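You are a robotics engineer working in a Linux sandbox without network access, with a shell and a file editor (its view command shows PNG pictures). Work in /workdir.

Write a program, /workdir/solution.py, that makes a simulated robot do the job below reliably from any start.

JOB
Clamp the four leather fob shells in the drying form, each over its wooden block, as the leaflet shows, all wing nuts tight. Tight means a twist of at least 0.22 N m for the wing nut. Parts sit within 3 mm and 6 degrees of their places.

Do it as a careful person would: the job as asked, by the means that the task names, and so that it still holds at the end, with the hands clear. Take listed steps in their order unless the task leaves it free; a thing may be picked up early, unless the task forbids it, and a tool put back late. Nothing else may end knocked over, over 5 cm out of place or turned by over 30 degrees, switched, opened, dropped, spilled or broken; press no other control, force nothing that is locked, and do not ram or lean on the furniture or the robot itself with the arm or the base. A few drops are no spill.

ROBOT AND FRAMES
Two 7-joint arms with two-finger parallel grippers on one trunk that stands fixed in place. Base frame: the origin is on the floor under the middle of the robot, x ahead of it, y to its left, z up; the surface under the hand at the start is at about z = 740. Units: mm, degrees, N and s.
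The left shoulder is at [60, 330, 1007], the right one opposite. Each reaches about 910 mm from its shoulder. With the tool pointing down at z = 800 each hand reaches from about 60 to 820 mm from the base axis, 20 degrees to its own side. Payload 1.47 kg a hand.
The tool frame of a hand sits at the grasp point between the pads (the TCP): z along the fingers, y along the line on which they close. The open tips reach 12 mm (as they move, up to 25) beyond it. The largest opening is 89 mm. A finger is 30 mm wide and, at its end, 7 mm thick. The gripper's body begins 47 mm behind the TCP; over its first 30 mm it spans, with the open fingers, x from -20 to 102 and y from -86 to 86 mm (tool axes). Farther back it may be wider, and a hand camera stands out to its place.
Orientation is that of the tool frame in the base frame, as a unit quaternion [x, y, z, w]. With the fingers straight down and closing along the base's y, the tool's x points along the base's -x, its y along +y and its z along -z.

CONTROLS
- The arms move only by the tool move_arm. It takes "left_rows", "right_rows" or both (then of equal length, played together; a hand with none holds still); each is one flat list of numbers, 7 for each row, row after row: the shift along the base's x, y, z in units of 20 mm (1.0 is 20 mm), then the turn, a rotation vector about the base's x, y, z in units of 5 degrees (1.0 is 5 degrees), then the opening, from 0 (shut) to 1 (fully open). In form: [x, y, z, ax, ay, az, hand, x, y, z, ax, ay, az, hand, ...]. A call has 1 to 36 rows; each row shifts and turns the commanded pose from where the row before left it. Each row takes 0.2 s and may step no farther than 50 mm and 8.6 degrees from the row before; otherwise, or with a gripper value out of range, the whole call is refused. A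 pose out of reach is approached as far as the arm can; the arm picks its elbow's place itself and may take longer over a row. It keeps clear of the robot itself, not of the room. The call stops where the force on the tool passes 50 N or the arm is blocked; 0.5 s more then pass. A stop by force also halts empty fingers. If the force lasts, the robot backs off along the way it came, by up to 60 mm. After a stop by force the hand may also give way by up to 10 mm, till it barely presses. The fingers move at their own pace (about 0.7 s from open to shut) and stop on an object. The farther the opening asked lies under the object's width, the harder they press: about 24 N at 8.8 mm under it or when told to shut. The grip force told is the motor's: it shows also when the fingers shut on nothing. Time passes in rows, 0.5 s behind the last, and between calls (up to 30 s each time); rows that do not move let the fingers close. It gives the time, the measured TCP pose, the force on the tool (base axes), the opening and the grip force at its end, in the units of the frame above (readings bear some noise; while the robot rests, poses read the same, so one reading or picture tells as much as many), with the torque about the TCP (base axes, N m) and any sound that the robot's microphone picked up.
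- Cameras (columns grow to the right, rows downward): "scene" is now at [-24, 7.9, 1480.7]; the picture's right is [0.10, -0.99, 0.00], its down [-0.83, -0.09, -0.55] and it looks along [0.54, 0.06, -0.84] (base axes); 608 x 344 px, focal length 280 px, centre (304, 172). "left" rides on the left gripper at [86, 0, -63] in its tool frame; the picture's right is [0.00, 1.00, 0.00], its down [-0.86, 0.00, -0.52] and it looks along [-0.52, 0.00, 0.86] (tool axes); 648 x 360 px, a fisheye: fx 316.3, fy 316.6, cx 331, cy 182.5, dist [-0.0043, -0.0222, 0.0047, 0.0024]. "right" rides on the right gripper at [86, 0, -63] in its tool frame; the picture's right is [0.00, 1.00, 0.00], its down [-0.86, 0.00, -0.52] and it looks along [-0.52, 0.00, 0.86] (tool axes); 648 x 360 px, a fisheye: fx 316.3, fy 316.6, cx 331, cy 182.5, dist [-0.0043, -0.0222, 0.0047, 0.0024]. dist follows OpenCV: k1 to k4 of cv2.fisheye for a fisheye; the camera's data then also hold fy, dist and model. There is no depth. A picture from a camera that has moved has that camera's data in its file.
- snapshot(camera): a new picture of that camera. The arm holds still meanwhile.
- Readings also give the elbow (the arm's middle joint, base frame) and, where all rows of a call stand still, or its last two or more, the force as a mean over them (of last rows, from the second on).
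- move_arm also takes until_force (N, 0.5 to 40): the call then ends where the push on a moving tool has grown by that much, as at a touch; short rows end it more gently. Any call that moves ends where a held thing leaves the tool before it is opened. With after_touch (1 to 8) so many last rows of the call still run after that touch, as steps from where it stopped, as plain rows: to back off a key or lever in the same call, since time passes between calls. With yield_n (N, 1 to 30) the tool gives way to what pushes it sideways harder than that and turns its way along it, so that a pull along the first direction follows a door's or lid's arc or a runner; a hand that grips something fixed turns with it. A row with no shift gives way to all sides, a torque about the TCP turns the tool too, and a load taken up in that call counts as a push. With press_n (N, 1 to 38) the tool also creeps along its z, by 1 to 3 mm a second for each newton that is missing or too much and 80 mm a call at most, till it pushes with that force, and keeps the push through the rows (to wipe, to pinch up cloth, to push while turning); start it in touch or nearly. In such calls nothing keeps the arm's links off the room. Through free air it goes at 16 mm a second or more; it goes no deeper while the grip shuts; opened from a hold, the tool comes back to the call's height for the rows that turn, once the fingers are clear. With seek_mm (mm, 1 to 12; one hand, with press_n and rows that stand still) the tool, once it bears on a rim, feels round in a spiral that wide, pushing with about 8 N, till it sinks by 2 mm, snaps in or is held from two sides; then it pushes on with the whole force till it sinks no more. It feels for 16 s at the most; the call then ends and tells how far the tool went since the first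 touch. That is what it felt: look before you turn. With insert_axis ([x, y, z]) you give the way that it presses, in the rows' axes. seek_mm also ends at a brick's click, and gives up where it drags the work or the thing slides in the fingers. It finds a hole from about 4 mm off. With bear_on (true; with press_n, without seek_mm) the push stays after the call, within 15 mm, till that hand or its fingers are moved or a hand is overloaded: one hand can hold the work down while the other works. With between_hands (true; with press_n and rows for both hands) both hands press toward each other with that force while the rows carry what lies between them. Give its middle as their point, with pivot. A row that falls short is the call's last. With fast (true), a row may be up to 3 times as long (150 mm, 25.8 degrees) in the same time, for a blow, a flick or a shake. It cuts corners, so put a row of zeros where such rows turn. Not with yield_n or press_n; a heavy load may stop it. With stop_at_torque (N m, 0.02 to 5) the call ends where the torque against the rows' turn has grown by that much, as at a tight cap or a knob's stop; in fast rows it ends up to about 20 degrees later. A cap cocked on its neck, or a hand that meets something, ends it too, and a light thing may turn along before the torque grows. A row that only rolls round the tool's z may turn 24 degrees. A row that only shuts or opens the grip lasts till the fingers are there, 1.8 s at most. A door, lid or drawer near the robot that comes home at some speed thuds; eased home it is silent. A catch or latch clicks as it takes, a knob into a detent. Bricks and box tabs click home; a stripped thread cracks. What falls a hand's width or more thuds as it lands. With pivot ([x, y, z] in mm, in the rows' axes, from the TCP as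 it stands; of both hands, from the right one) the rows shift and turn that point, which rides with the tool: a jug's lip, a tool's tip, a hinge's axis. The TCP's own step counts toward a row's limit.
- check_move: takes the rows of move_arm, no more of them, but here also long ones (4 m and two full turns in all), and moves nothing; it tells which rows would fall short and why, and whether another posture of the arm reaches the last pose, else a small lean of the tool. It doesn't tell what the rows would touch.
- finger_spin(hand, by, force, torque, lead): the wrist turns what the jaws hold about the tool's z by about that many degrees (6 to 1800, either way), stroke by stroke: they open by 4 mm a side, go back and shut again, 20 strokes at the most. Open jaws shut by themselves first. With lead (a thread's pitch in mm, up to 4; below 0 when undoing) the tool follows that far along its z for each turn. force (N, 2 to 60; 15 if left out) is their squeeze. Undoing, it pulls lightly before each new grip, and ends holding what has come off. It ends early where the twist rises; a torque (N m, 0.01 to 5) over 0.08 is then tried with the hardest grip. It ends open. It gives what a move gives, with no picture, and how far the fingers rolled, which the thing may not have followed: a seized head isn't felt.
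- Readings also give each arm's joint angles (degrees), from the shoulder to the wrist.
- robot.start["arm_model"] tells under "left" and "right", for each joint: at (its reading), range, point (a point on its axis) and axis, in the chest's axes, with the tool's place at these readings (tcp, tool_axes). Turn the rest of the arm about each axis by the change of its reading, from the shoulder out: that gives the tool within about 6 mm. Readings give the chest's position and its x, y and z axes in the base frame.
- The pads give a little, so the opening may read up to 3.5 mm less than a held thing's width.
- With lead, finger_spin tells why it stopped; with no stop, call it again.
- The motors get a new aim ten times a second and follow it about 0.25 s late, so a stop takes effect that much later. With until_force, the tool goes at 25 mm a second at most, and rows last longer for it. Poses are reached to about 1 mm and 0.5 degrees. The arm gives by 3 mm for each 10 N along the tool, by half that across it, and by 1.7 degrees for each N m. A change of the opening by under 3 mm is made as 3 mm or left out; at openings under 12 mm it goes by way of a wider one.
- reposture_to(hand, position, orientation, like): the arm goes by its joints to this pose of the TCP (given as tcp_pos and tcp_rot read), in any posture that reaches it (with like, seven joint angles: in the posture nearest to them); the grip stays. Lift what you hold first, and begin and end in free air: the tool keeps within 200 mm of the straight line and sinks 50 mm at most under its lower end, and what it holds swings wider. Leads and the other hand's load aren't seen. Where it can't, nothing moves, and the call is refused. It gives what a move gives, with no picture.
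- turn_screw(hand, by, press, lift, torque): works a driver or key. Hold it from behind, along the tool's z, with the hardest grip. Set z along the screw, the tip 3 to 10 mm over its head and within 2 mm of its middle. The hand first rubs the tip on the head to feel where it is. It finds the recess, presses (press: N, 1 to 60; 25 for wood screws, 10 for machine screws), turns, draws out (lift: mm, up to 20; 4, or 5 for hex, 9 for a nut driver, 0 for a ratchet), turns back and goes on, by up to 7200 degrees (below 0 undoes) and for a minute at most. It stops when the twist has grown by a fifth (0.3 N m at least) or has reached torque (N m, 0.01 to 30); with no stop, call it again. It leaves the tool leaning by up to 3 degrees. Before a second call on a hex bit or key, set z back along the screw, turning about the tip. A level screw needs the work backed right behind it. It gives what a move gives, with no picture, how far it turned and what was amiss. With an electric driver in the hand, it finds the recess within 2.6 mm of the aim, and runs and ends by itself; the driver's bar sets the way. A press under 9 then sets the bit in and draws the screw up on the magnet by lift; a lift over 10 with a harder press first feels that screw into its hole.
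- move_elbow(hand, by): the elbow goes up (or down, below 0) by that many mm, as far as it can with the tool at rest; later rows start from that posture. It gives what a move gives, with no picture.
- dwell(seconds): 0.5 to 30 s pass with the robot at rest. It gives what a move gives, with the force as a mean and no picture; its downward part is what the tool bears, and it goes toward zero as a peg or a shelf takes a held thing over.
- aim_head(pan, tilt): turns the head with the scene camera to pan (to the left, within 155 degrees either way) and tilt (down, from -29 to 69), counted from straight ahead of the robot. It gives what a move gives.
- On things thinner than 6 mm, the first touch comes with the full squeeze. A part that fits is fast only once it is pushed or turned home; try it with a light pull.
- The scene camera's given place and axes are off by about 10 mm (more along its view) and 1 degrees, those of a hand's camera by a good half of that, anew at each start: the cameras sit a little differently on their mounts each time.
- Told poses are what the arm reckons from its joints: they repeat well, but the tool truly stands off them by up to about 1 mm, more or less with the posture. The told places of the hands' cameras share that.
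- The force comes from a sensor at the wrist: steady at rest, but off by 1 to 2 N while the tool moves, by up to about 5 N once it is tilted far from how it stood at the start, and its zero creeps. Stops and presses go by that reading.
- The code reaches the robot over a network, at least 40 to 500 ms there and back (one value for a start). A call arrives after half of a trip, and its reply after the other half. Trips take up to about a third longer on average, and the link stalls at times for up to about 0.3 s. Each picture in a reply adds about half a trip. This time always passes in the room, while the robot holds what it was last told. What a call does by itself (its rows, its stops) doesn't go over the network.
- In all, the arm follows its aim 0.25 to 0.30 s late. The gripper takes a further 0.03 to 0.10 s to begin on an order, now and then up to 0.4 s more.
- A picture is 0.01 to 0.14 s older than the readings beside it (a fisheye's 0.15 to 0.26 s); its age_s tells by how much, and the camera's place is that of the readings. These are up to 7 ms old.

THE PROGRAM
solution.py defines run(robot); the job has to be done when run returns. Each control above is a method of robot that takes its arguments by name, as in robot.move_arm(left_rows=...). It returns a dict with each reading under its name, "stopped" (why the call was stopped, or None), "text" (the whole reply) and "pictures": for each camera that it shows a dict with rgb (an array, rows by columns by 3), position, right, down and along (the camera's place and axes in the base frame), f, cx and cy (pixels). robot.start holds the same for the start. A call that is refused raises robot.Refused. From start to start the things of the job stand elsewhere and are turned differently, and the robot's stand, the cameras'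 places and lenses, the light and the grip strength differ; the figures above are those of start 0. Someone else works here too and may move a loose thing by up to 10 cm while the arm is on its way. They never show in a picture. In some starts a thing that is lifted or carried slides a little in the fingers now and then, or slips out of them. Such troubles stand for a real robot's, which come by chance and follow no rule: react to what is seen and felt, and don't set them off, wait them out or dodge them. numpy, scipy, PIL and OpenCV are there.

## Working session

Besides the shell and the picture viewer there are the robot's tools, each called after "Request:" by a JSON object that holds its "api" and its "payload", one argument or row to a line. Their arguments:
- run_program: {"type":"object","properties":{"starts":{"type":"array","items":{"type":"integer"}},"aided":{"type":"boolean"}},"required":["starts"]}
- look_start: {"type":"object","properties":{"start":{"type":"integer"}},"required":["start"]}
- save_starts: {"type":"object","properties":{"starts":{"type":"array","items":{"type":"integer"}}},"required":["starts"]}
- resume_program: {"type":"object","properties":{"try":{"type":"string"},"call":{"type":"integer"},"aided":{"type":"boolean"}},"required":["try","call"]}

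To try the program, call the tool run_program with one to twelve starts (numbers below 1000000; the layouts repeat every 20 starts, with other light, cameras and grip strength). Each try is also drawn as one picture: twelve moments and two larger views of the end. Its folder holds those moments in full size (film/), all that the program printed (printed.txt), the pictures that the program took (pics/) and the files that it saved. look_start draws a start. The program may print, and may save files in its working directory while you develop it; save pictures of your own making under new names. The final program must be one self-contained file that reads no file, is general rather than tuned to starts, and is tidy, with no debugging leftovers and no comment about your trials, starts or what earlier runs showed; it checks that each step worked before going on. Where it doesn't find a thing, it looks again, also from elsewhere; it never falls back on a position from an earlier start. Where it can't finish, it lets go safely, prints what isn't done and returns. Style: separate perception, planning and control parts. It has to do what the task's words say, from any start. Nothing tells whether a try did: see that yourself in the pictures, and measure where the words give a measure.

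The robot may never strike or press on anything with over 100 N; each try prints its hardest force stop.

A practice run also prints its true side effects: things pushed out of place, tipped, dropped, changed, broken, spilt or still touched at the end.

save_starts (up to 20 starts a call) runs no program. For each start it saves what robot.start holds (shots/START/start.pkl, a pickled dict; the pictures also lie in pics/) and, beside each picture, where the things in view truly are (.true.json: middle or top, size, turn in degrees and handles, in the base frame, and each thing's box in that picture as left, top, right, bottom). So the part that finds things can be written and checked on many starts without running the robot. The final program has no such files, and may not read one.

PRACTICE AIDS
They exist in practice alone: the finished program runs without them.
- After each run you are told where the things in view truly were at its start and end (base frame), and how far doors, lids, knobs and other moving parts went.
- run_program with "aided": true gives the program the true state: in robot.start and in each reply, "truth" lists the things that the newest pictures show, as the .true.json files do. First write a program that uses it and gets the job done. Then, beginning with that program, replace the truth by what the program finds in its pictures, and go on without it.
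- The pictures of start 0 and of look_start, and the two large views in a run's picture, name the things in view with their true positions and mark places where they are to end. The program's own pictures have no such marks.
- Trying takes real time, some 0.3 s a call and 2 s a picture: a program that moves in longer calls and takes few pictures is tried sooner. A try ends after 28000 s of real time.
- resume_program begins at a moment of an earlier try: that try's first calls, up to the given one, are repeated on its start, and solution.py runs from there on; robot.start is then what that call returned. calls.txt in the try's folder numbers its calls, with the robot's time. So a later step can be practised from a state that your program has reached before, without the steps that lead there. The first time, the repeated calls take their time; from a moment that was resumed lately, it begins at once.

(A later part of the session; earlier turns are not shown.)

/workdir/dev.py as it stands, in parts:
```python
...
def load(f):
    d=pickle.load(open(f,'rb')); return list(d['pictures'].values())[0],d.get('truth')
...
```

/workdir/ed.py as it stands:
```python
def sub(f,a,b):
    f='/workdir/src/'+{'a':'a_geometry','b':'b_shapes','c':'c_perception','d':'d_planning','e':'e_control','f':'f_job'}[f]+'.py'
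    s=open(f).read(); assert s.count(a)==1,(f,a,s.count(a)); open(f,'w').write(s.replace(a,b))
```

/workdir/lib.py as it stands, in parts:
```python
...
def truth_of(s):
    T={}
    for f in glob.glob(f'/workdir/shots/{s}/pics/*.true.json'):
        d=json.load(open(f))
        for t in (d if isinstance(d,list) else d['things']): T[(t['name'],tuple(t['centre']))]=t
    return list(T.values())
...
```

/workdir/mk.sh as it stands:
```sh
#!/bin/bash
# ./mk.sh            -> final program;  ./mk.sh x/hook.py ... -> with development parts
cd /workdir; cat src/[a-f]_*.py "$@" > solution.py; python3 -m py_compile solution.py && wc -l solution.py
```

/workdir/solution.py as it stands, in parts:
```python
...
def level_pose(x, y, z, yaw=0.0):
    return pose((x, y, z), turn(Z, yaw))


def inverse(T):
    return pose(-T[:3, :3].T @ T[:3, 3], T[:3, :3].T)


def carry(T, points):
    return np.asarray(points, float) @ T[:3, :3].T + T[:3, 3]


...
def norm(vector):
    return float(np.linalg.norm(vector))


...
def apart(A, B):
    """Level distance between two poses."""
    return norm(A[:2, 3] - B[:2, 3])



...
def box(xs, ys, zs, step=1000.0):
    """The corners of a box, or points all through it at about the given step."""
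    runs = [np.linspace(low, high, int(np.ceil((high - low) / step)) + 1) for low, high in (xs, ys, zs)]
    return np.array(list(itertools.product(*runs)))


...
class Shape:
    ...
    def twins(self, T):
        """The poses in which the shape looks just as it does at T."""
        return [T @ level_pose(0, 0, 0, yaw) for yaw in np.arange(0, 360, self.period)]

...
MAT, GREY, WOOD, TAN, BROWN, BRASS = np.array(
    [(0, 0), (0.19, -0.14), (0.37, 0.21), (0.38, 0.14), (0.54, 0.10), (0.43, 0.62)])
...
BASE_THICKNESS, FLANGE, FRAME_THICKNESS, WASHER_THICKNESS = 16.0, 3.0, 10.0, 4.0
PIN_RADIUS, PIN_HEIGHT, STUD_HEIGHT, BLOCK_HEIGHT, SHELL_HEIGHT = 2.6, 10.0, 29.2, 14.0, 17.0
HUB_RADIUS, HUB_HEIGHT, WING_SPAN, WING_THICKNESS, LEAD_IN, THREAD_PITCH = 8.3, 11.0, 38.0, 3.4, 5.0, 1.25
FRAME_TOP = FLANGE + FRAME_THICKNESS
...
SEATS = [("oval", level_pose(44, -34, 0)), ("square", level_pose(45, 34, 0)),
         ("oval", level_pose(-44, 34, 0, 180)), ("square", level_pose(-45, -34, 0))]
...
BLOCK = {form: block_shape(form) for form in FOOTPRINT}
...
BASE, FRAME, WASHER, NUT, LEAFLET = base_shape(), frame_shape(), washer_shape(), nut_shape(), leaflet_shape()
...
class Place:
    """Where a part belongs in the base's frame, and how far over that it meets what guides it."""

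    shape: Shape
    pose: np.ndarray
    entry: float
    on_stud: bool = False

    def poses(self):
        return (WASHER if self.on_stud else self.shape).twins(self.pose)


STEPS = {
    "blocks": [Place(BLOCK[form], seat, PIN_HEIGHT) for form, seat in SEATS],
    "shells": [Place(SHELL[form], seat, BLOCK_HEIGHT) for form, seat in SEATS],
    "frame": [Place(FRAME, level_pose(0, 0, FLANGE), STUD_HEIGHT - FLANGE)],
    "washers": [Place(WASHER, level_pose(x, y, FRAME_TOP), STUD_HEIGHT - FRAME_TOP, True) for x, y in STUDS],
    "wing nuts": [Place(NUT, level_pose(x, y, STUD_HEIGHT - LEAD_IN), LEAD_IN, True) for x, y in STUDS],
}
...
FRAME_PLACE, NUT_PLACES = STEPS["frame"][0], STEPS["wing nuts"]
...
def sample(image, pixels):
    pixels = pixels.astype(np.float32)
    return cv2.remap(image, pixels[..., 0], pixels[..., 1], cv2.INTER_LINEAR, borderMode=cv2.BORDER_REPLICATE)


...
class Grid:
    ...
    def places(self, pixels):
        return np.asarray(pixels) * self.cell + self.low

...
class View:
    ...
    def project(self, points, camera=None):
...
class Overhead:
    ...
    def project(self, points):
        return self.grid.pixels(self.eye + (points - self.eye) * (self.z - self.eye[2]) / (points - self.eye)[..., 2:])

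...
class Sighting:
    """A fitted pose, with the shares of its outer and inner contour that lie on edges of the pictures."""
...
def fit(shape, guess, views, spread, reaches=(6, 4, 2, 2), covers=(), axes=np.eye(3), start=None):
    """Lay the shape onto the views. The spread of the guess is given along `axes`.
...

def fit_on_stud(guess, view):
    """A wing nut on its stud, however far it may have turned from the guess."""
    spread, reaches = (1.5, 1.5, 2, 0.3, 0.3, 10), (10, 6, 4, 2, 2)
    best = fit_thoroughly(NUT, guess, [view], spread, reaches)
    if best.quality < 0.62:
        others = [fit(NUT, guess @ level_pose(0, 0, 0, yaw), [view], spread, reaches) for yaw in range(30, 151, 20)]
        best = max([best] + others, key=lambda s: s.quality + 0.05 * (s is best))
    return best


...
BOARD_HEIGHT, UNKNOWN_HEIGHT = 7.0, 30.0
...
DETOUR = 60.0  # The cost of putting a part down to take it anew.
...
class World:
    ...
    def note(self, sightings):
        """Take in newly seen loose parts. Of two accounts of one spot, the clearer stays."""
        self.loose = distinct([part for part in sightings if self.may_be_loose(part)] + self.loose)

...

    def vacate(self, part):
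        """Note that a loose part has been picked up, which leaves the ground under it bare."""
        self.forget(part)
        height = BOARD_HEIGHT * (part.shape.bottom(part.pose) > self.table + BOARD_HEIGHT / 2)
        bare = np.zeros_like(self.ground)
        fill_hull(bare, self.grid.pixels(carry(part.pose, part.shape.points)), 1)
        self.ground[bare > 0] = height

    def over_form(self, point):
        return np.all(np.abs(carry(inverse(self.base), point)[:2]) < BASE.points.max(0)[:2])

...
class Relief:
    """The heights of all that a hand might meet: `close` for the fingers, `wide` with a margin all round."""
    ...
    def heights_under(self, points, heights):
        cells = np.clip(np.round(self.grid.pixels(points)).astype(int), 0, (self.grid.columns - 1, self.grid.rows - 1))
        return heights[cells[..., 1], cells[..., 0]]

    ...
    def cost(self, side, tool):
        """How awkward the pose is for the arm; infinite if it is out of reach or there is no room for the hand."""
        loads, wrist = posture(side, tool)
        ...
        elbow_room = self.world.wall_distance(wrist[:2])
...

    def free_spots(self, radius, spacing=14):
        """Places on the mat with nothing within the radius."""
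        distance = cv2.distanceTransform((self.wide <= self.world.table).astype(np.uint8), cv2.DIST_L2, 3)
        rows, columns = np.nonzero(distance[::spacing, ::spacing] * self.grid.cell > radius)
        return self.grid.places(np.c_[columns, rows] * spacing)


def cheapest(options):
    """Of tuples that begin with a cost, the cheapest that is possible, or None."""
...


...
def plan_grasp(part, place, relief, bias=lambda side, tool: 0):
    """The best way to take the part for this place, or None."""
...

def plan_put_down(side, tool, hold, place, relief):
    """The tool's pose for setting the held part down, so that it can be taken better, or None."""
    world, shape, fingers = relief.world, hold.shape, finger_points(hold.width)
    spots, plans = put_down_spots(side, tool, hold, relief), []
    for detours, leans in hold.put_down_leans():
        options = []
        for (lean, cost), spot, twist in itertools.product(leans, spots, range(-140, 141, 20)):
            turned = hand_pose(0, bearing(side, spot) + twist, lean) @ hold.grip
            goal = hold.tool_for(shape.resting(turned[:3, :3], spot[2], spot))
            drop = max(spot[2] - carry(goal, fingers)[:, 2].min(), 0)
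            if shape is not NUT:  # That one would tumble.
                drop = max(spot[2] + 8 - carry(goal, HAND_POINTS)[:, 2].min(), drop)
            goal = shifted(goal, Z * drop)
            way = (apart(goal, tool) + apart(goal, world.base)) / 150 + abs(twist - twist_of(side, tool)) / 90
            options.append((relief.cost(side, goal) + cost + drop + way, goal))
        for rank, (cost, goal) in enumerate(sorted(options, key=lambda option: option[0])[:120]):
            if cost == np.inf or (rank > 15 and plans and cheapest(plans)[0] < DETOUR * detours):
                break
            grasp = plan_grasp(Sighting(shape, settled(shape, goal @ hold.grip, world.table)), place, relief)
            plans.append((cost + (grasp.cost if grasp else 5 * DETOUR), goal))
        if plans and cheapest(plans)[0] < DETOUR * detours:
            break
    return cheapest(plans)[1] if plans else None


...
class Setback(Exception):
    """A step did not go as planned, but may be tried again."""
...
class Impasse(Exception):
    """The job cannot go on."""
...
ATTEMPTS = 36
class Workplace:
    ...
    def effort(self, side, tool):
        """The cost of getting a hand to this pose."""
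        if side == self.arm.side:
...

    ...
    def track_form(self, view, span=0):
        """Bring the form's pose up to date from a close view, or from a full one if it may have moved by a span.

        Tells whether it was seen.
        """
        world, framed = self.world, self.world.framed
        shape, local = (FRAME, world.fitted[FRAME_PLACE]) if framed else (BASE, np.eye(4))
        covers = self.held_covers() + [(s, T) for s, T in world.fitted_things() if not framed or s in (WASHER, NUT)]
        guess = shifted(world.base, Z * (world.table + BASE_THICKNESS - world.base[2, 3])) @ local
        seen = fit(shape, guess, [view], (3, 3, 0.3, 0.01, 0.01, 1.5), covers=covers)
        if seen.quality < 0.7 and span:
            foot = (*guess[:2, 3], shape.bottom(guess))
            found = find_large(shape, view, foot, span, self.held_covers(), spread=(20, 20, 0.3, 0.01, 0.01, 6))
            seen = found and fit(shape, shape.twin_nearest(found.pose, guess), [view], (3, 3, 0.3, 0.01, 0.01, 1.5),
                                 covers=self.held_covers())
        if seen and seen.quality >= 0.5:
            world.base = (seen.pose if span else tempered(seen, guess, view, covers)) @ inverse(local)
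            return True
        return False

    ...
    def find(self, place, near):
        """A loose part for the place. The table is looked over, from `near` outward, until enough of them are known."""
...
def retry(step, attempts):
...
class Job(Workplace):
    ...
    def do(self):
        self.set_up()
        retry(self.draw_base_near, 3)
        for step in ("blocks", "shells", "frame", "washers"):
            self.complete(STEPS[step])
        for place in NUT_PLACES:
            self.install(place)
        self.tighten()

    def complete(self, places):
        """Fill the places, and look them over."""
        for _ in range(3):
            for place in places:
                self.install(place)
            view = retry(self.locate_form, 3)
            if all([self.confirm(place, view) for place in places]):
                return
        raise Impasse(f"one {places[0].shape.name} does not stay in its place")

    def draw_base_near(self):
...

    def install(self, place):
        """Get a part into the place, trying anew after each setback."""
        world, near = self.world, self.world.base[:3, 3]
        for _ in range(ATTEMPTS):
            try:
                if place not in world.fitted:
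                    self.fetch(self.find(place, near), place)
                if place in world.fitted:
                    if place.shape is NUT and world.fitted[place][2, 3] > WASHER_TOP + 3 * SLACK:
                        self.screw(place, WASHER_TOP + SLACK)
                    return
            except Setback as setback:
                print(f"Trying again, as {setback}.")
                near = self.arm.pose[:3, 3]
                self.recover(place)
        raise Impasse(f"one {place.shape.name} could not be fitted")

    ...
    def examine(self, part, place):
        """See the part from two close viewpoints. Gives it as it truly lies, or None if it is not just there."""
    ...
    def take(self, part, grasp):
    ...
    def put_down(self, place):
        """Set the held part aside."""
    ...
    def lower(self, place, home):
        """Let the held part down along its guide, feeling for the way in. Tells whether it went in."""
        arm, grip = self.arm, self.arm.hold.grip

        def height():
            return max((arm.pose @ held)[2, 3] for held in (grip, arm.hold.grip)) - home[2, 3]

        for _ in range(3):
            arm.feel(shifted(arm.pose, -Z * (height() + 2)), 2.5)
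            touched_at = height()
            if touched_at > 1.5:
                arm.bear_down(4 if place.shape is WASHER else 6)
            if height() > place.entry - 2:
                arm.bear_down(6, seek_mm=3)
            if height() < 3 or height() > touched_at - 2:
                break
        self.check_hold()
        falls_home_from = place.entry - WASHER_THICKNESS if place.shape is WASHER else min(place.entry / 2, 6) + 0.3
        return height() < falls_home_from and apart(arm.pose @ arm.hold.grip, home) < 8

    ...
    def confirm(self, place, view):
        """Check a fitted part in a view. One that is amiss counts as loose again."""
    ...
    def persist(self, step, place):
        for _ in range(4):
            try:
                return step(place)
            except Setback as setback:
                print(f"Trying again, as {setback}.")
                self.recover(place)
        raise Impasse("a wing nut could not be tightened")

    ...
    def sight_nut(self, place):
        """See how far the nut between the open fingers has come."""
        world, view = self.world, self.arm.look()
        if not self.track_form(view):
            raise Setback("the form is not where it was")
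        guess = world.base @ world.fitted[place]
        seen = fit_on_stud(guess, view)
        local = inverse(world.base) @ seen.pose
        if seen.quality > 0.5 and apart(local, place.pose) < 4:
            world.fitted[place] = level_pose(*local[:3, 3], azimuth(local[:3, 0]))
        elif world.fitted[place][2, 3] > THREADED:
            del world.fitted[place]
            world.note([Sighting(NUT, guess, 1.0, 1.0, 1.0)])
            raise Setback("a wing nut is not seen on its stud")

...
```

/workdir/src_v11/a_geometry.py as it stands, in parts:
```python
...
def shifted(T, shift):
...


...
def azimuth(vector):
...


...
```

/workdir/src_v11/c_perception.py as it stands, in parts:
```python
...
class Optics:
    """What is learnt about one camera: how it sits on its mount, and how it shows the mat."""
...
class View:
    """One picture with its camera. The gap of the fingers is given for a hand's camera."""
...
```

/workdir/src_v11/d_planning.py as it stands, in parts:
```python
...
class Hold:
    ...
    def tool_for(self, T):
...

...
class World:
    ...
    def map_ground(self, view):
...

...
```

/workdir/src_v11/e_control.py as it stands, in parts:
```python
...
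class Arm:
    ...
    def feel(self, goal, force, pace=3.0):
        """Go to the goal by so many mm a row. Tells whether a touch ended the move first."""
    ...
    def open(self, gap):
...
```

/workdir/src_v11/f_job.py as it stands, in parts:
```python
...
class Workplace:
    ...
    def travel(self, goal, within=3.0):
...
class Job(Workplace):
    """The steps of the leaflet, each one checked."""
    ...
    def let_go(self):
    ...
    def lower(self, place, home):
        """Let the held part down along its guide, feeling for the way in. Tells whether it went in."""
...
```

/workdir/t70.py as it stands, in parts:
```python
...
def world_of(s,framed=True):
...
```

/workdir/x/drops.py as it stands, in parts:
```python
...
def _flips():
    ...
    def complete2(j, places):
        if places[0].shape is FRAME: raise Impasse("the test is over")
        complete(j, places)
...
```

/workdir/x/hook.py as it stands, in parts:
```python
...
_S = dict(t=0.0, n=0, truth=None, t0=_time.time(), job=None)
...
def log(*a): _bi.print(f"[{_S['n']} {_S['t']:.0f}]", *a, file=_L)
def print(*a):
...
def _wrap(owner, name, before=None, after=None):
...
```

```bash
cd /workdir && cat > e10.py <<'E'
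from ed import sub
# ---- shapes
sub('b','''    """Where a part belongs in the base's frame, and how far over that it meets what guides it."""

    shape: Shape
    pose: np.ndarray
    entry: float
    on_stud''','''    """Where a part belongs in the base's frame."""

    shape: Shape
    pose: np.ndarray
    entry: float  # How far over that it meets what guides it,
    release: float  # and from how far over it it falls home when let go.
    on_stud''')
sub('b','seat, PIN_HEIGHT) for form','seat, PIN_HEIGHT, 5.3) for form')
sub('b','seat, BLOCK_HEIGHT) for form','seat, BLOCK_HEIGHT, 6.3) for form')
sub('b','STUD_HEIGHT - FLANGE)],','STUD_HEIGHT - FLANGE, 16.0)],')
sub('b','STUD_HEIGHT - FRAME_TOP, True)','STUD_HEIGHT - FRAME_TOP, 12.2, True)')
sub('b','LEAD_IN), LEAD_IN, True)','LEAD_IN), LEAD_IN, 2.8, True)')
# ---- perception
sub('c','''def fit_on_stud(guess, view):''','''def fills_window(form, seat, view):
    """Whether the frame's window over a seat shows leather: neither the holes of a bare block nor the grey base."""
    block = fit(BLOCK[form], seat, [view], (0.7, 0.7, 0.3, 0.3, 0.3, 1.5), (3, 2, 2))
    top = view.project(carry(seat, box((-8, 8), (-7, 7), (SHELL_HEIGHT, SHELL_HEIGHT), 2)))
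    colour = np.median(sample(view.tones, top[:, None])[:, 0, 1:], axis=0)
    return block.detail < 0.4 and norm(colour - GREY) > 0.14


def fit_on_stud(guess, view):''')
# ---- planning
sub('d','''    def vacate(self, part):''','''    def loosen(self, place):
        """Count the part in a filled place as loose again."""
        self.note([Sighting(place.shape, self.base @ self.fitted.pop(place), 1.0, 1.0, 1.0)])

    def vacate(self, part):''')
sub('d','''    def free_spots(self, radius, spacing=14):
        """Places on the mat with nothing within the radius."""
        distance = cv2.distanceTransform((self.wide <= self.world.table).astype(np.uint8), cv2.DIST_L2, 3)''',
'''    def free_spots(self, radius, spacing=14, height=0.0):
        """Places on the table with nothing over that height within the radius."""
        distance = cv2.distanceTransform((self.wide <= self.world.table + height).astype(np.uint8), cv2.DIST_L2, 3)''')
sub('d','''def plan_put_down(side, tool, hold, place, relief):
    """The tool's pose for setting the held part down, so that it can be taken better, or None."""
    world, shape, fingers''','''def frame_berths(origin, relief):
    """Costs and poses for laying the frame on the mat or on a board. Where it lay before is the last resort."""
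    world, underside = relief.world, box((-125, 125), (-67, 67), (0, 0), 8)
    berths = [] if world.over_form(origin[:3, 3]) else [(DETOUR, origin)]
    for spot, yaw in itertools.product(relief.free_spots(67, 5, BOARD_HEIGHT), range(0, 180, 10)):
        T = level_pose(*spot, world.table, yaw)
        heights = relief.heights_under(carry(T, underside), relief.wide) - world.table
        if heights.max() <= BOARD_HEIGHT and apart(T, origin) > 140:
            berths.append((heights.std() + apart(T, world.base) / 100, T))
    return sorted(berths, key=lambda berth: berth[0])[::len(berths) // 150 + 1]


def plan_lay_aside(side, grip, berths, relief):
    """Cost and the tool's pose for laying the frame, so held, in the best of the berths."""
    tools = [(cost, twin @ inverse(grip)) for cost, T in berths for twin in FRAME.twins(T)]
    return cheapest((cost + relief.cost(side, tool), tool) for cost, tool in tools) or (np.inf, None)


def plan_put_down(side, tool, hold, place, relief):
    """The tool's pose for setting the held part down, so that it can be taken better, or None."""
    if hold.shape is FRAME:
        return plan_lay_aside(side, hold.grip, frame_berths(hold.origin, relief), relief)[1]
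    world, shape, fingers''')
# ---- job
sub('f','''        Tells whether it was seen.
        """
        world, framed = self.world, self.world.framed
''','''        Tells whether it was seen. While a loose frame hides it, it is taken to have stayed.
        """
        world, framed = self.world, self.world.framed
        if any(part.shape is FRAME and world.over_form(part.centre) for part in world.loose):
            return True
''')
sub('f','''        for step in ("blocks", "shells", "frame", "washers"):
            self.complete(STEPS[step])
''','''        self.complete(STEPS["blocks"])
        self.complete(STEPS["shells"])
        self.cover_shells()
        self.complete(STEPS["washers"])
''')
sub('f','''    def complete(self, places):
        """Fill the places, and look them over."""
        for _ in range(3):
            for place in places:
                self.install(place)
            view = retry(self.locate_form, 3)
            if all([self.confirm(place, view) for place in places]):
                return
        raise Impasse(f"one {places[0].shape.name} does not stay in its place")
''','''    def complete(self, places, attempts=ATTEMPTS):
        """Fill the places, and look them over. Gives that view."""
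        for _ in range(3):
            for place in places:
                self.install(place, attempts)
            view = retry(self.locate_form, 3)
            if all([self.confirm(place, view) for place in places]):
                return view
        raise Impasse(f"one {places[0].shape.name} does not stay in its place")

    def cover_shells(self):
        """Fit the frame. Unless it goes home with a shell in each window, take it off and see to the shells first."""
        for tries_left in (3, 2, 1, 0):
            try:
                return self.check_windows(self.complete(STEPS["frame"], attempts=4))
            except Impasse as trouble:
                if not tries_left:
                    raise
                print(f"Going back a step, as {trouble}.")
            self.uncover_shells()
            self.complete(STEPS["shells"])

    def check_windows(self, view):
        world = self.world
        for (form, seat), place in zip(SEATS, STEPS["shells"]):
            if not fills_window(form, world.base @ seat, view):
                del world.fitted[place]
        if any(place not in world.fitted for place in STEPS["shells"]):
            raise Impasse("a window of the frame shows no shell")

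    def uncover_shells(self):
        """Lay the frame aside, and once more if a shell has gone with it, which then stays behind."""
        world = self.world
        for place in STEPS["shells"]:
            if place not in world.fitted:
                self.find(place, world.base[:3, 3])  # Lest the frame be laid on it.
        if world.framed:
            world.loosen(FRAME_PLACE)
        for _ in range(2):
            self.persist(self.lay_aside, FRAME_PLACE)
            view = retry(self.locate_form, 3)
            if all([self.confirm(place, view) for place in STEPS["shells"] if place in world.fitted]):
                return

    def lay_aside(self, place):
        """Move the frame to a new berth, with a hand that can reach one."""
        frame = self.examine(self.find(place, self.world.base[:3, 3]), place)
        if frame is None:
            raise Setback("the frame is not where it was")
        relief = Relief(self.world, without=frame)
        berths = frame_berths(frame.pose, Relief(self.world))

        def bias(side, tool):
            return self.effort(side, tool) + plan_lay_aside(side, inverse(tool) @ frame.pose, berths, relief)[0]

        grasp = plan_grasp(frame, place, relief, bias)
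        if grasp is None:
            raise Setback("there is no room to lay the frame aside")
        self.take(frame, grasp)
        self.put_down(place)
''')
sub('f','''    def install(self, place):
        """Get a part into the place, trying anew after each setback."""
        world, near = self.world, self.world.base[:3, 3]
        for _ in range(ATTEMPTS):''','''    def install(self, place, attempts=ATTEMPTS):
        """Get a part into the place, trying anew after each setback."""
        world, near = self.world, self.world.base[:3, 3]
        for _ in range(attempts):''')
sub('f','''        falls_home_from = place.entry - WASHER_THICKNESS if place.shape is WASHER else min(place.entry / 2, 6) + 0.3
        return height() < falls_home_from and''','''        return height() < place.release and''')
sub('f','''        raise Impasse("a wing nut could not be tightened")''','''        raise Impasse(f"the work on one {place.shape.name} keeps failing")''')
sub('f','''        guess = world.base @ world.fitted[place]
        seen = fit_on_stud(guess, view)
''','''        seen = fit_on_stud(world.base @ world.fitted[place], view)
''')
sub('f','''            del world.fitted[place]
            world.note([Sighting(NUT, guess, 1.0, 1.0, 1.0)])
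''','''            world.loosen(place)
''')
E
python3 e10.py && ./mk.sh && awk 'length>120' solution.py; python3 -m pyflakes solution.py 2>/dev/null | head; cp final_028.py solution.py; cat x/stop_frame.py
```

```text
2411 solution.py
def _stop(r, j, places):
    if places[0].shape is FRAME: raise Impasse("dev stop")
_wrap(Job, "review", after=_stop)
```

```bash
cd /workdir && cmp solution.py final_028.py && echo "solution.py = final_028" ; diff -r src_v11 src | grep -c '^[<>]'; diff -r src_v11 src
```

```text
solution.py = final_028
137
diff -r src_v11/b_shapes.py src/b_shapes.py
227c227
<     """Where a part belongs in the base's frame, and how far over that it meets what guides it."""
---
>     """Where a part belongs in the base's frame."""
231c231,232
<     entry: float
---
>     entry: float  # How far over that it meets what guides it,
>     release: float  # and from how far over it it falls home when let go.
239,243c240,244
<     "blocks": [Place(BLOCK[form], seat, PIN_HEIGHT) for form, seat in SEATS],
<     "shells": [Place(SHELL[form], seat, BLOCK_HEIGHT) for form, seat in SEATS],
<     "frame": [Place(FRAME, level_pose(0, 0, FLANGE), STUD_HEIGHT - FLANGE)],
<     "washers": [Place(WASHER, level_pose(x, y, FRAME_TOP), STUD_HEIGHT - FRAME_TOP, True) for x, y in STUDS],
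<     "wing nuts": [Place(NUT, level_pose(x, y, STUD_HEIGHT - LEAD_IN), LEAD_IN, True) for x, y in STUDS],
---
>     "blocks": [Place(BLOCK[form], seat, PIN_HEIGHT, 5.3) for form, seat in SEATS],
>     "shells": [Place(SHELL[form], seat, BLOCK_HEIGHT, 6.3) for form, seat in SEATS],
>     "frame": [Place(FRAME, level_pose(0, 0, FLANGE), STUD_HEIGHT - FLANGE, 16.0)],
>     "washers": [Place(WASHER, level_pose(x, y, FRAME_TOP), STUD_HEIGHT - FRAME_TOP, 12.2, True) for x, y in STUDS],
>     "wing nuts": [Place(NUT, level_pose(x, y, STUD_HEIGHT - LEAD_IN), LEAD_IN, 2.8, True) for x, y in STUDS],
diff -r src_v11/c_perception.py src/c_perception.py
514a515,522
> def fills_window(form, seat, view):
>     """Whether the frame's window over a seat shows leather: neither the holes of a bare block nor the grey base."""
>     block = fit(BLOCK[form], seat, [view], (0.7, 0.7, 0.3, 0.3, 0.3, 1.5), (3, 2, 2))
>     top = view.project(carry(seat, box((-8, 8), (-7, 7), (SHELL_HEIGHT, SHELL_HEIGHT), 2)))
>     colour = np.median(sample(view.tones, top[:, None])[:, 0, 1:], axis=0)
>     return block.detail < 0.4 and norm(colour - GREY) > 0.14
> 
> 
diff -r src_v11/d_planning.py src/d_planning.py
166a167,170
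>     def loosen(self, place):
>         """Count the part in a filled place as loose again."""
>         self.note([Sighting(place.shape, self.base @ self.fitted.pop(place), 1.0, 1.0, 1.0)])
> 
228,230c232,234
<     def free_spots(self, radius, spacing=14):
<         """Places on the mat with nothing within the radius."""
<         distance = cv2.distanceTransform((self.wide <= self.world.table).astype(np.uint8), cv2.DIST_L2, 3)
---
>     def free_spots(self, radius, spacing=14, height=0.0):
>         """Places on the table with nothing over that height within the radius."""
>         distance = cv2.distanceTransform((self.wide <= self.world.table + height).astype(np.uint8), cv2.DIST_L2, 3)
480a485,502
> def frame_berths(origin, relief):
>     """Costs and poses for laying the frame on the mat or on a board. Where it lay before is the last resort."""
>     world, underside = relief.world, box((-125, 125), (-67, 67), (0, 0), 8)
>     berths = [] if world.over_form(origin[:3, 3]) else [(DETOUR, origin)]
>     for spot, yaw in itertools.product(relief.free_spots(67, 5, BOARD_HEIGHT), range(0, 180, 10)):
>         T = level_pose(*spot, world.table, yaw)
>         heights = relief.heights_under(carry(T, underside), relief.wide) - world.table
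>         if heights.max() <= BOARD_HEIGHT and apart(T, origin) > 140:
>             berths.append((heights.std() + apart(T, world.base) / 100, T))
>     return sorted(berths, key=lambda berth: berth[0])[::len(berths) // 150 + 1]
> 
> 
> def plan_lay_aside(side, grip, berths, relief):
>     """Cost and the tool's pose for laying the frame, so held, in the best of the berths."""
>     tools = [(cost, twin @ inverse(grip)) for cost, T in berths for twin in FRAME.twins(T)]
>     return cheapest((cost + relief.cost(side, tool), tool) for cost, tool in tools) or (np.inf, None)
> 
> 
482a505,506
>     if hold.shape is FRAME:
>         return plan_lay_aside(side, hold.grip, frame_berths(hold.origin, relief), relief)[1]
diff -r src_v11/f_job.py src/f_job.py
160c160
<         Tells whether it was seen.
---
>         Tells whether it was seen. While a loose frame hides it, it is taken to have stayed.
162a163,164
>         if any(part.shape is FRAME and world.over_form(part.centre) for part in world.loose):
>             return True
252,253c254,257
<         for step in ("blocks", "shells", "frame", "washers"):
<             self.complete(STEPS[step])
---
>         self.complete(STEPS["blocks"])
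>         self.complete(STEPS["shells"])
>         self.cover_shells()
>         self.complete(STEPS["washers"])
258,259c262,263
<     def complete(self, places):
<         """Fill the places, and look them over."""
---
>     def complete(self, places, attempts=ATTEMPTS):
>         """Fill the places, and look them over. Gives that view."""
262c266
<                 self.install(place)
---
>                 self.install(place, attempts)
265c269
<                 return
---
>                 return view
267a272,322
>     def cover_shells(self):
>         """Fit the frame. Unless it goes home with a shell in each window, take it off and see to the shells first."""
>         for tries_left in (3, 2, 1, 0):
>             try:
>                 return self.check_windows(self.complete(STEPS["frame"], attempts=4))
>             except Impasse as trouble:
>                 if not tries_left:
>                     raise
>                 print(f"Going back a step, as {trouble}.")
>             self.uncover_shells()
>             self.complete(STEPS["shells"])
> 
>     def check_windows(self, view):
>         world = self.world
>         for (form, seat), place in zip(SEATS, STEPS["shells"]):
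>             if not fills_window(form, world.base @ seat, view):
>                 del world.fitted[place]
>         if any(place not in world.fitted for place in STEPS["shells"]):
>             raise Impasse("a window of the frame shows no shell")
> 
>     def uncover_shells(self):
>         """Lay the frame aside, and once more if a shell has gone with it, which then stays behind."""
>         world = self.world
>         for place in STEPS["shells"]:
>             if place not in world.fitted:
>                 self.find(place, world.base[:3, 3])  # Lest the frame be laid on it.
>         if world.framed:
>             world.loosen(FRAME_PLACE)
>         for _ in range(2):
>             self.persist(self.lay_aside, FRAME_PLACE)
>             view = retry(self.locate_form, 3)
>             if all([self.confirm(place, view) for place in STEPS["shells"] if place in world.fitted]):
>                 return
> 
>     def lay_aside(self, place):
>         """Move the frame to a new berth, with a hand that can reach one."""
>         frame = self.examine(self.find(place, self.world.base[:3, 3]), place)
>         if frame is None:
>             raise Setback("the frame is not where it was")
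>         relief = Relief(self.world, without=frame)
>         berths = frame_berths(frame.pose, Relief(self.world))
> 
>         def bias(side, tool):
>             return self.effort(side, tool) + plan_lay_aside(side, inverse(tool) @ frame.pose, berths, relief)[0]
> 
>         grasp = plan_grasp(frame, place, relief, bias)
>         if grasp is None:
>             raise Setback("there is no room to lay the frame aside")
>         self.take(frame, grasp)
>         self.put_down(place)
> 
289c344
<     def install(self, place):
---
>     def install(self, place, attempts=ATTEMPTS):
292c347
<         for _ in range(ATTEMPTS):
---
>         for _ in range(attempts):
504,505c559
<         falls_home_from = place.entry - WASHER_THICKNESS if place.shape is WASHER else min(place.entry / 2, 6) + 0.3
<         return height() < falls_home_from and apart(arm.pose @ arm.hold.grip, home) < 8
---
>         return height() < place.release and apart(arm.pose @ arm.hold.grip, home) < 8
576c630
<         raise Impasse("a wing nut could not be tightened")
---
>         raise Impasse(f"the work on one {place.shape.name} keeps failing")
659,660c713
<         guess = world.base @ world.fitted[place]
<         seen = fit_on_stud(guess, view)
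---
>         seen = fit_on_stud(world.base @ world.fitted[place], view)
665,666c718
<             del world.fitted[place]
<             world.note([Sighting(NUT, guess, 1.0, 1.0, 1.0)])
---
>             world.loosen(place)
```

```bash
cd /workdir && python3 - <<'E'
import pickle
for s in range(1000,1020):
    st=pickle.load(open(f'shots/{s}/start.pkl','rb')); print(s,st['left_tcp_pos'],st['right_tcp_pos'])
E
head -3 runs/025_start2001/log.txt | cut -c1-200; grep -c . runs/025_start2001/log.txt
```

```text
1000 [439.1, 146.2, 1031.1] [488.4, -276.5, 1026.8]
1001 [456.0, 80.7, 1024.7] [371.4, -275.2, 1089.7]
1002 [414.9, 205.0, 1064.2] [380.3, -94.4, 1069.3]
1003 [488.7, 215.2, 982.2] [380.4, -92.4, 1069.1]
1004 [374.1, 272.1, 1090.2] [461.6, -31.8, 1001.3]
1005 [445.1, 126.5, 1041.0] [483.2, -275.7, 992.8]
1006 [445.4, 295.2, 994.7] [436.6, -152.2, 1022.9]
1007 [442.5, 299.0, 1049.5] [448.1, -116.8, 1055.9]
1008 [446.8, 236.8, 1055.1] [443.5, -131.3, 1038.2]
1009 [452.7, 283.1, 1023.3] [453.0, -94.6, 1006.9]
1010 [377.9, 102.8, 1089.7] [384.1, -258.8, 1057.2]
1011 [379.6, 264.4, 1090.0] [459.5, -57.2, 1023.4]
1012 [443.4, 132.5, 986.6] [441.1, -344.3, 1046.5]
1013 [416.8, 262.9, 1012.6] [440.1, -144.7, 1053.7]
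1014 [295.5, 654.1, 1033.3] [459.5, -52.3, 999.4]
1015 [423.6, 184.2, 1040.1] [368.2, -133.9, 1081.4]
1016 [546.4, 339.6, 998.0] [442.7, -136.8, 996.7]
1017 [487.6, 339.6, 992.7] [449.4, -110.9, 1008.7]
1018 [425.5, 182.6, 1071.9] [436.7, -152.5, 1014.4]
1019 [397.5, 236.2, 1083.0] [373.9, -117.3, 1074.4]
[0 0] start [380.1, 92.6, 1090.0]
[1 4]    . reposture l 0 {'hand': 'left'} [397.6 420.4 980.1] tw 0.2 ln 0.3 gap 88.8 F [0.0, -0.1, 0.2] T [0.02, 0.02, 0.01] q [-14 -24  -1 138   0  66   0] el [  -9  313 1296] sw 2 
[2 8]    . reposture r 0 {'hand': 'right'} [ 377.2 -478.3  980.1] tw -0.0 ln 0.1 gap 88.8 F [0.1, 0.2, -0.1] T [-0.01, 0.02, 0.0] q [-24 -24   0 138   0  66   0] el [  -4 -301 1296] sw 1 
1910
```

```bash
cd /workdir && python3 - <<'E'
from ed import sub
sub('d','''    berths = [] if world.over_form(origin[:3, 3]) else [(DETOUR, origin)]
    for spot''','''    berths = []
    for spot''')
sub('d','''    return sorted(berths, key=lambda berth: berth[0])[::len(berths) // 150 + 1]
''','''    berths = sorted(berths, key=lambda berth: berth[0])[::len(berths) // 150 + 1]
    return berths if world.over_form(origin[:3, 3]) else berths + [(DETOUR, origin)]
''')
sub('f','attempts=4))','attempts=6))')
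E
cat > x/frames.py <<'E'


# ---- frame trials (practice only): the test itself upsets a shell or the frame, then lets the job go on ----
_STARTS = [(439.1, 146.2), (456.0, 80.7), (414.9, 205.0), (488.7, 215.2), (374.1, 272.1), (445.1, 126.5), (445.4, 295.2),
           (442.5, 299.0), (446.8, 236.8), (452.7, 283.1), (377.9, 102.8), (379.6, 264.4), (443.4, 132.5), (416.8, 262.9),
           (295.5, 654.1), (423.6, 184.2), (546.4, 339.6), (487.6, 339.6), (425.5, 182.6), (397.5, 236.2)]
_KINDS = ["berth", "lost", "studs", "half", "askew", "berth", "lost", "studs", "half", "askew", "berth", "stall",
          "berth", "lost", "studs", "half", "askew", "berth", "half", "askew"]
def _lift_shell(j, place):
    w = j.world; w.loosen(place)
    part = j.examine(j.find(place, w.base[:3, 3]), place)
    j.take(part, plan_grasp(part, place, Relief(w, without=part), j.effort))
def _scenario(i):
    kind = _KINDS[i]; log("SCENARIO", kind); cover, lower, line_up = Job.cover_shells, Job.lower, Job.line_up; done = []
    def cover2(j):
        w = j.world; place = STEPS["shells"][i % 4]
        if kind == "berth": j.persist(j.lay_aside, FRAME_PLACE)
        if kind in ("berth", "lost", "askew"):
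            home = w.fitted[place]; j.persist(lambda p: (w.fitted.setdefault(p, home), _lift_shell(j, p)), place)
            if kind == "askew":
                T = w.base @ home @ level_pose(3, 2, 0, 25)
                j.travel(j.arm.hold.tool_for(shifted(T, 22 * Z))); j.arm.feel(shifted(j.arm.pose, -22 * Z), 2.5); j.let_go()
            else:
                j.put_down(place); w.loose = [p for p in w.loose if p.shape is not place.shape]
            w.fitted[place] = home; log("INJECT shell upset", i % 4)
        cover(j)
        raise Impasse("the test is over")
    def lower2(j, place, home):
        if place is FRAME_PLACE and not done and kind in ("studs", "half", "stall"):
            done.append(1); log("INJECT", kind)
            if kind == "stall": return False
            j.travel(shifted(j.arm.pose, (5, 5, 2) if kind == "studs" else (-85, 10, 12)))
            j.arm.open(j.arm.gap + 25)
            raise Setback("the test let the frame fall")
        return lower(j, place, home)
    Job.cover_shells, Job.lower = cover2, lower2
for _n in ("lay_aside", "uncover_shells"): _wrap(Job, _n, before=lambda j, *a, _n=_n: log("==", _n))
_wrap(_G, "fills_window", after=lambda r, *a: log("window", r, f"d{_last['fit'].detail:.2f}"))
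def _berths(r, origin, relief):
    log("berths", len(r), [f"{c:.1f} {T[:2,3]} {azimuth(T[:3,0]):.0f}" for c, T in r[:3]])
    _pk.dump((relief.wide - relief.world.table, r), open(f"berths{_S['n']}.pkl", "wb"))
_wrap(_G, "frame_berths", after=_berths)
_run3 = run
def run(robot):
    x = robot.start["left_tcp_pos"]; _S["limit"] = 5000
    _scenario(int(np.argmin(np.linalg.norm(np.array(_STARTS) - x[:2], axis=1)))); _run3(robot)
E
cat > t104.py <<'E'
from lib import *
from t70 import world_of
for s in (1000,1001,1003,1005):
    st=pickle.load(open(f'/workdir/shots/{s}/start.pkl','rb')); v=View(st['pictures']['scene'],Optics()); w=world_of(s)
    w.map_ground(v); w.fitted.pop(FRAME_PLACE)
    for p in STEPS['washers']: w.fitted.pop(p)
    T=truth_of(s); f=next(t for t in T if 'frame' in t['name']); fp=level_pose(*f['centre'][:2],740,f['yaw'])
    w.vacate(Sighting(FRAME,fp,1,1,1)); r=Relief(w); origin=w.base@FRAME_PLACE.pose
    t=time.time(); B=frame_berths(origin,r); t1=time.time()-t
    part=Sighting(FRAME,origin,1,1,1); t=time.time()
    g=plan_grasp(part,FRAME_PLACE,r,lambda side,tool: plan_lay_aside(side,inverse(tool)@origin,B,r)[0])
    print(s,len(B),f'{t1:.1f}s {time.time()-t:.1f}s',[f"{c:.1f} {T[:2,3]} {azimuth(T[:3,0]):.0f}" for c,T in B[:3]],g and (g.side,round(g.cost,1)))
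E
python3 t104.py; ./mk.sh x/hook.py x/frames.py
```

```text
1000 123 0.2s 0.6s ['2.7 [435. 205.] 0', '3.8 [ 660. -410.] 60', '4.0 [ 645. -425.] 70'] ('right', np.float64(3.9))
1001 88 0.2s 0.5s ['3.7 [405. 160.] 0', '3.7 [360. 160.] 0', '3.7 [345. 160.] 0'] ('right', np.float64(5.0))
1003 110 0.2s 0.6s ['4.5 [ 600. -395.] 0', '4.6 [ 600. -410.] 0', '4.6 [ 615. -410.] 0'] None
1005 127 0.2s 0.7s ['4.8 [ 555. -485.] 0', '5.0 [ 555. -500.] 0', '5.0 [ 540. -500.] 170'] ('right', np.float64(16.3))
2541 solution.py
```

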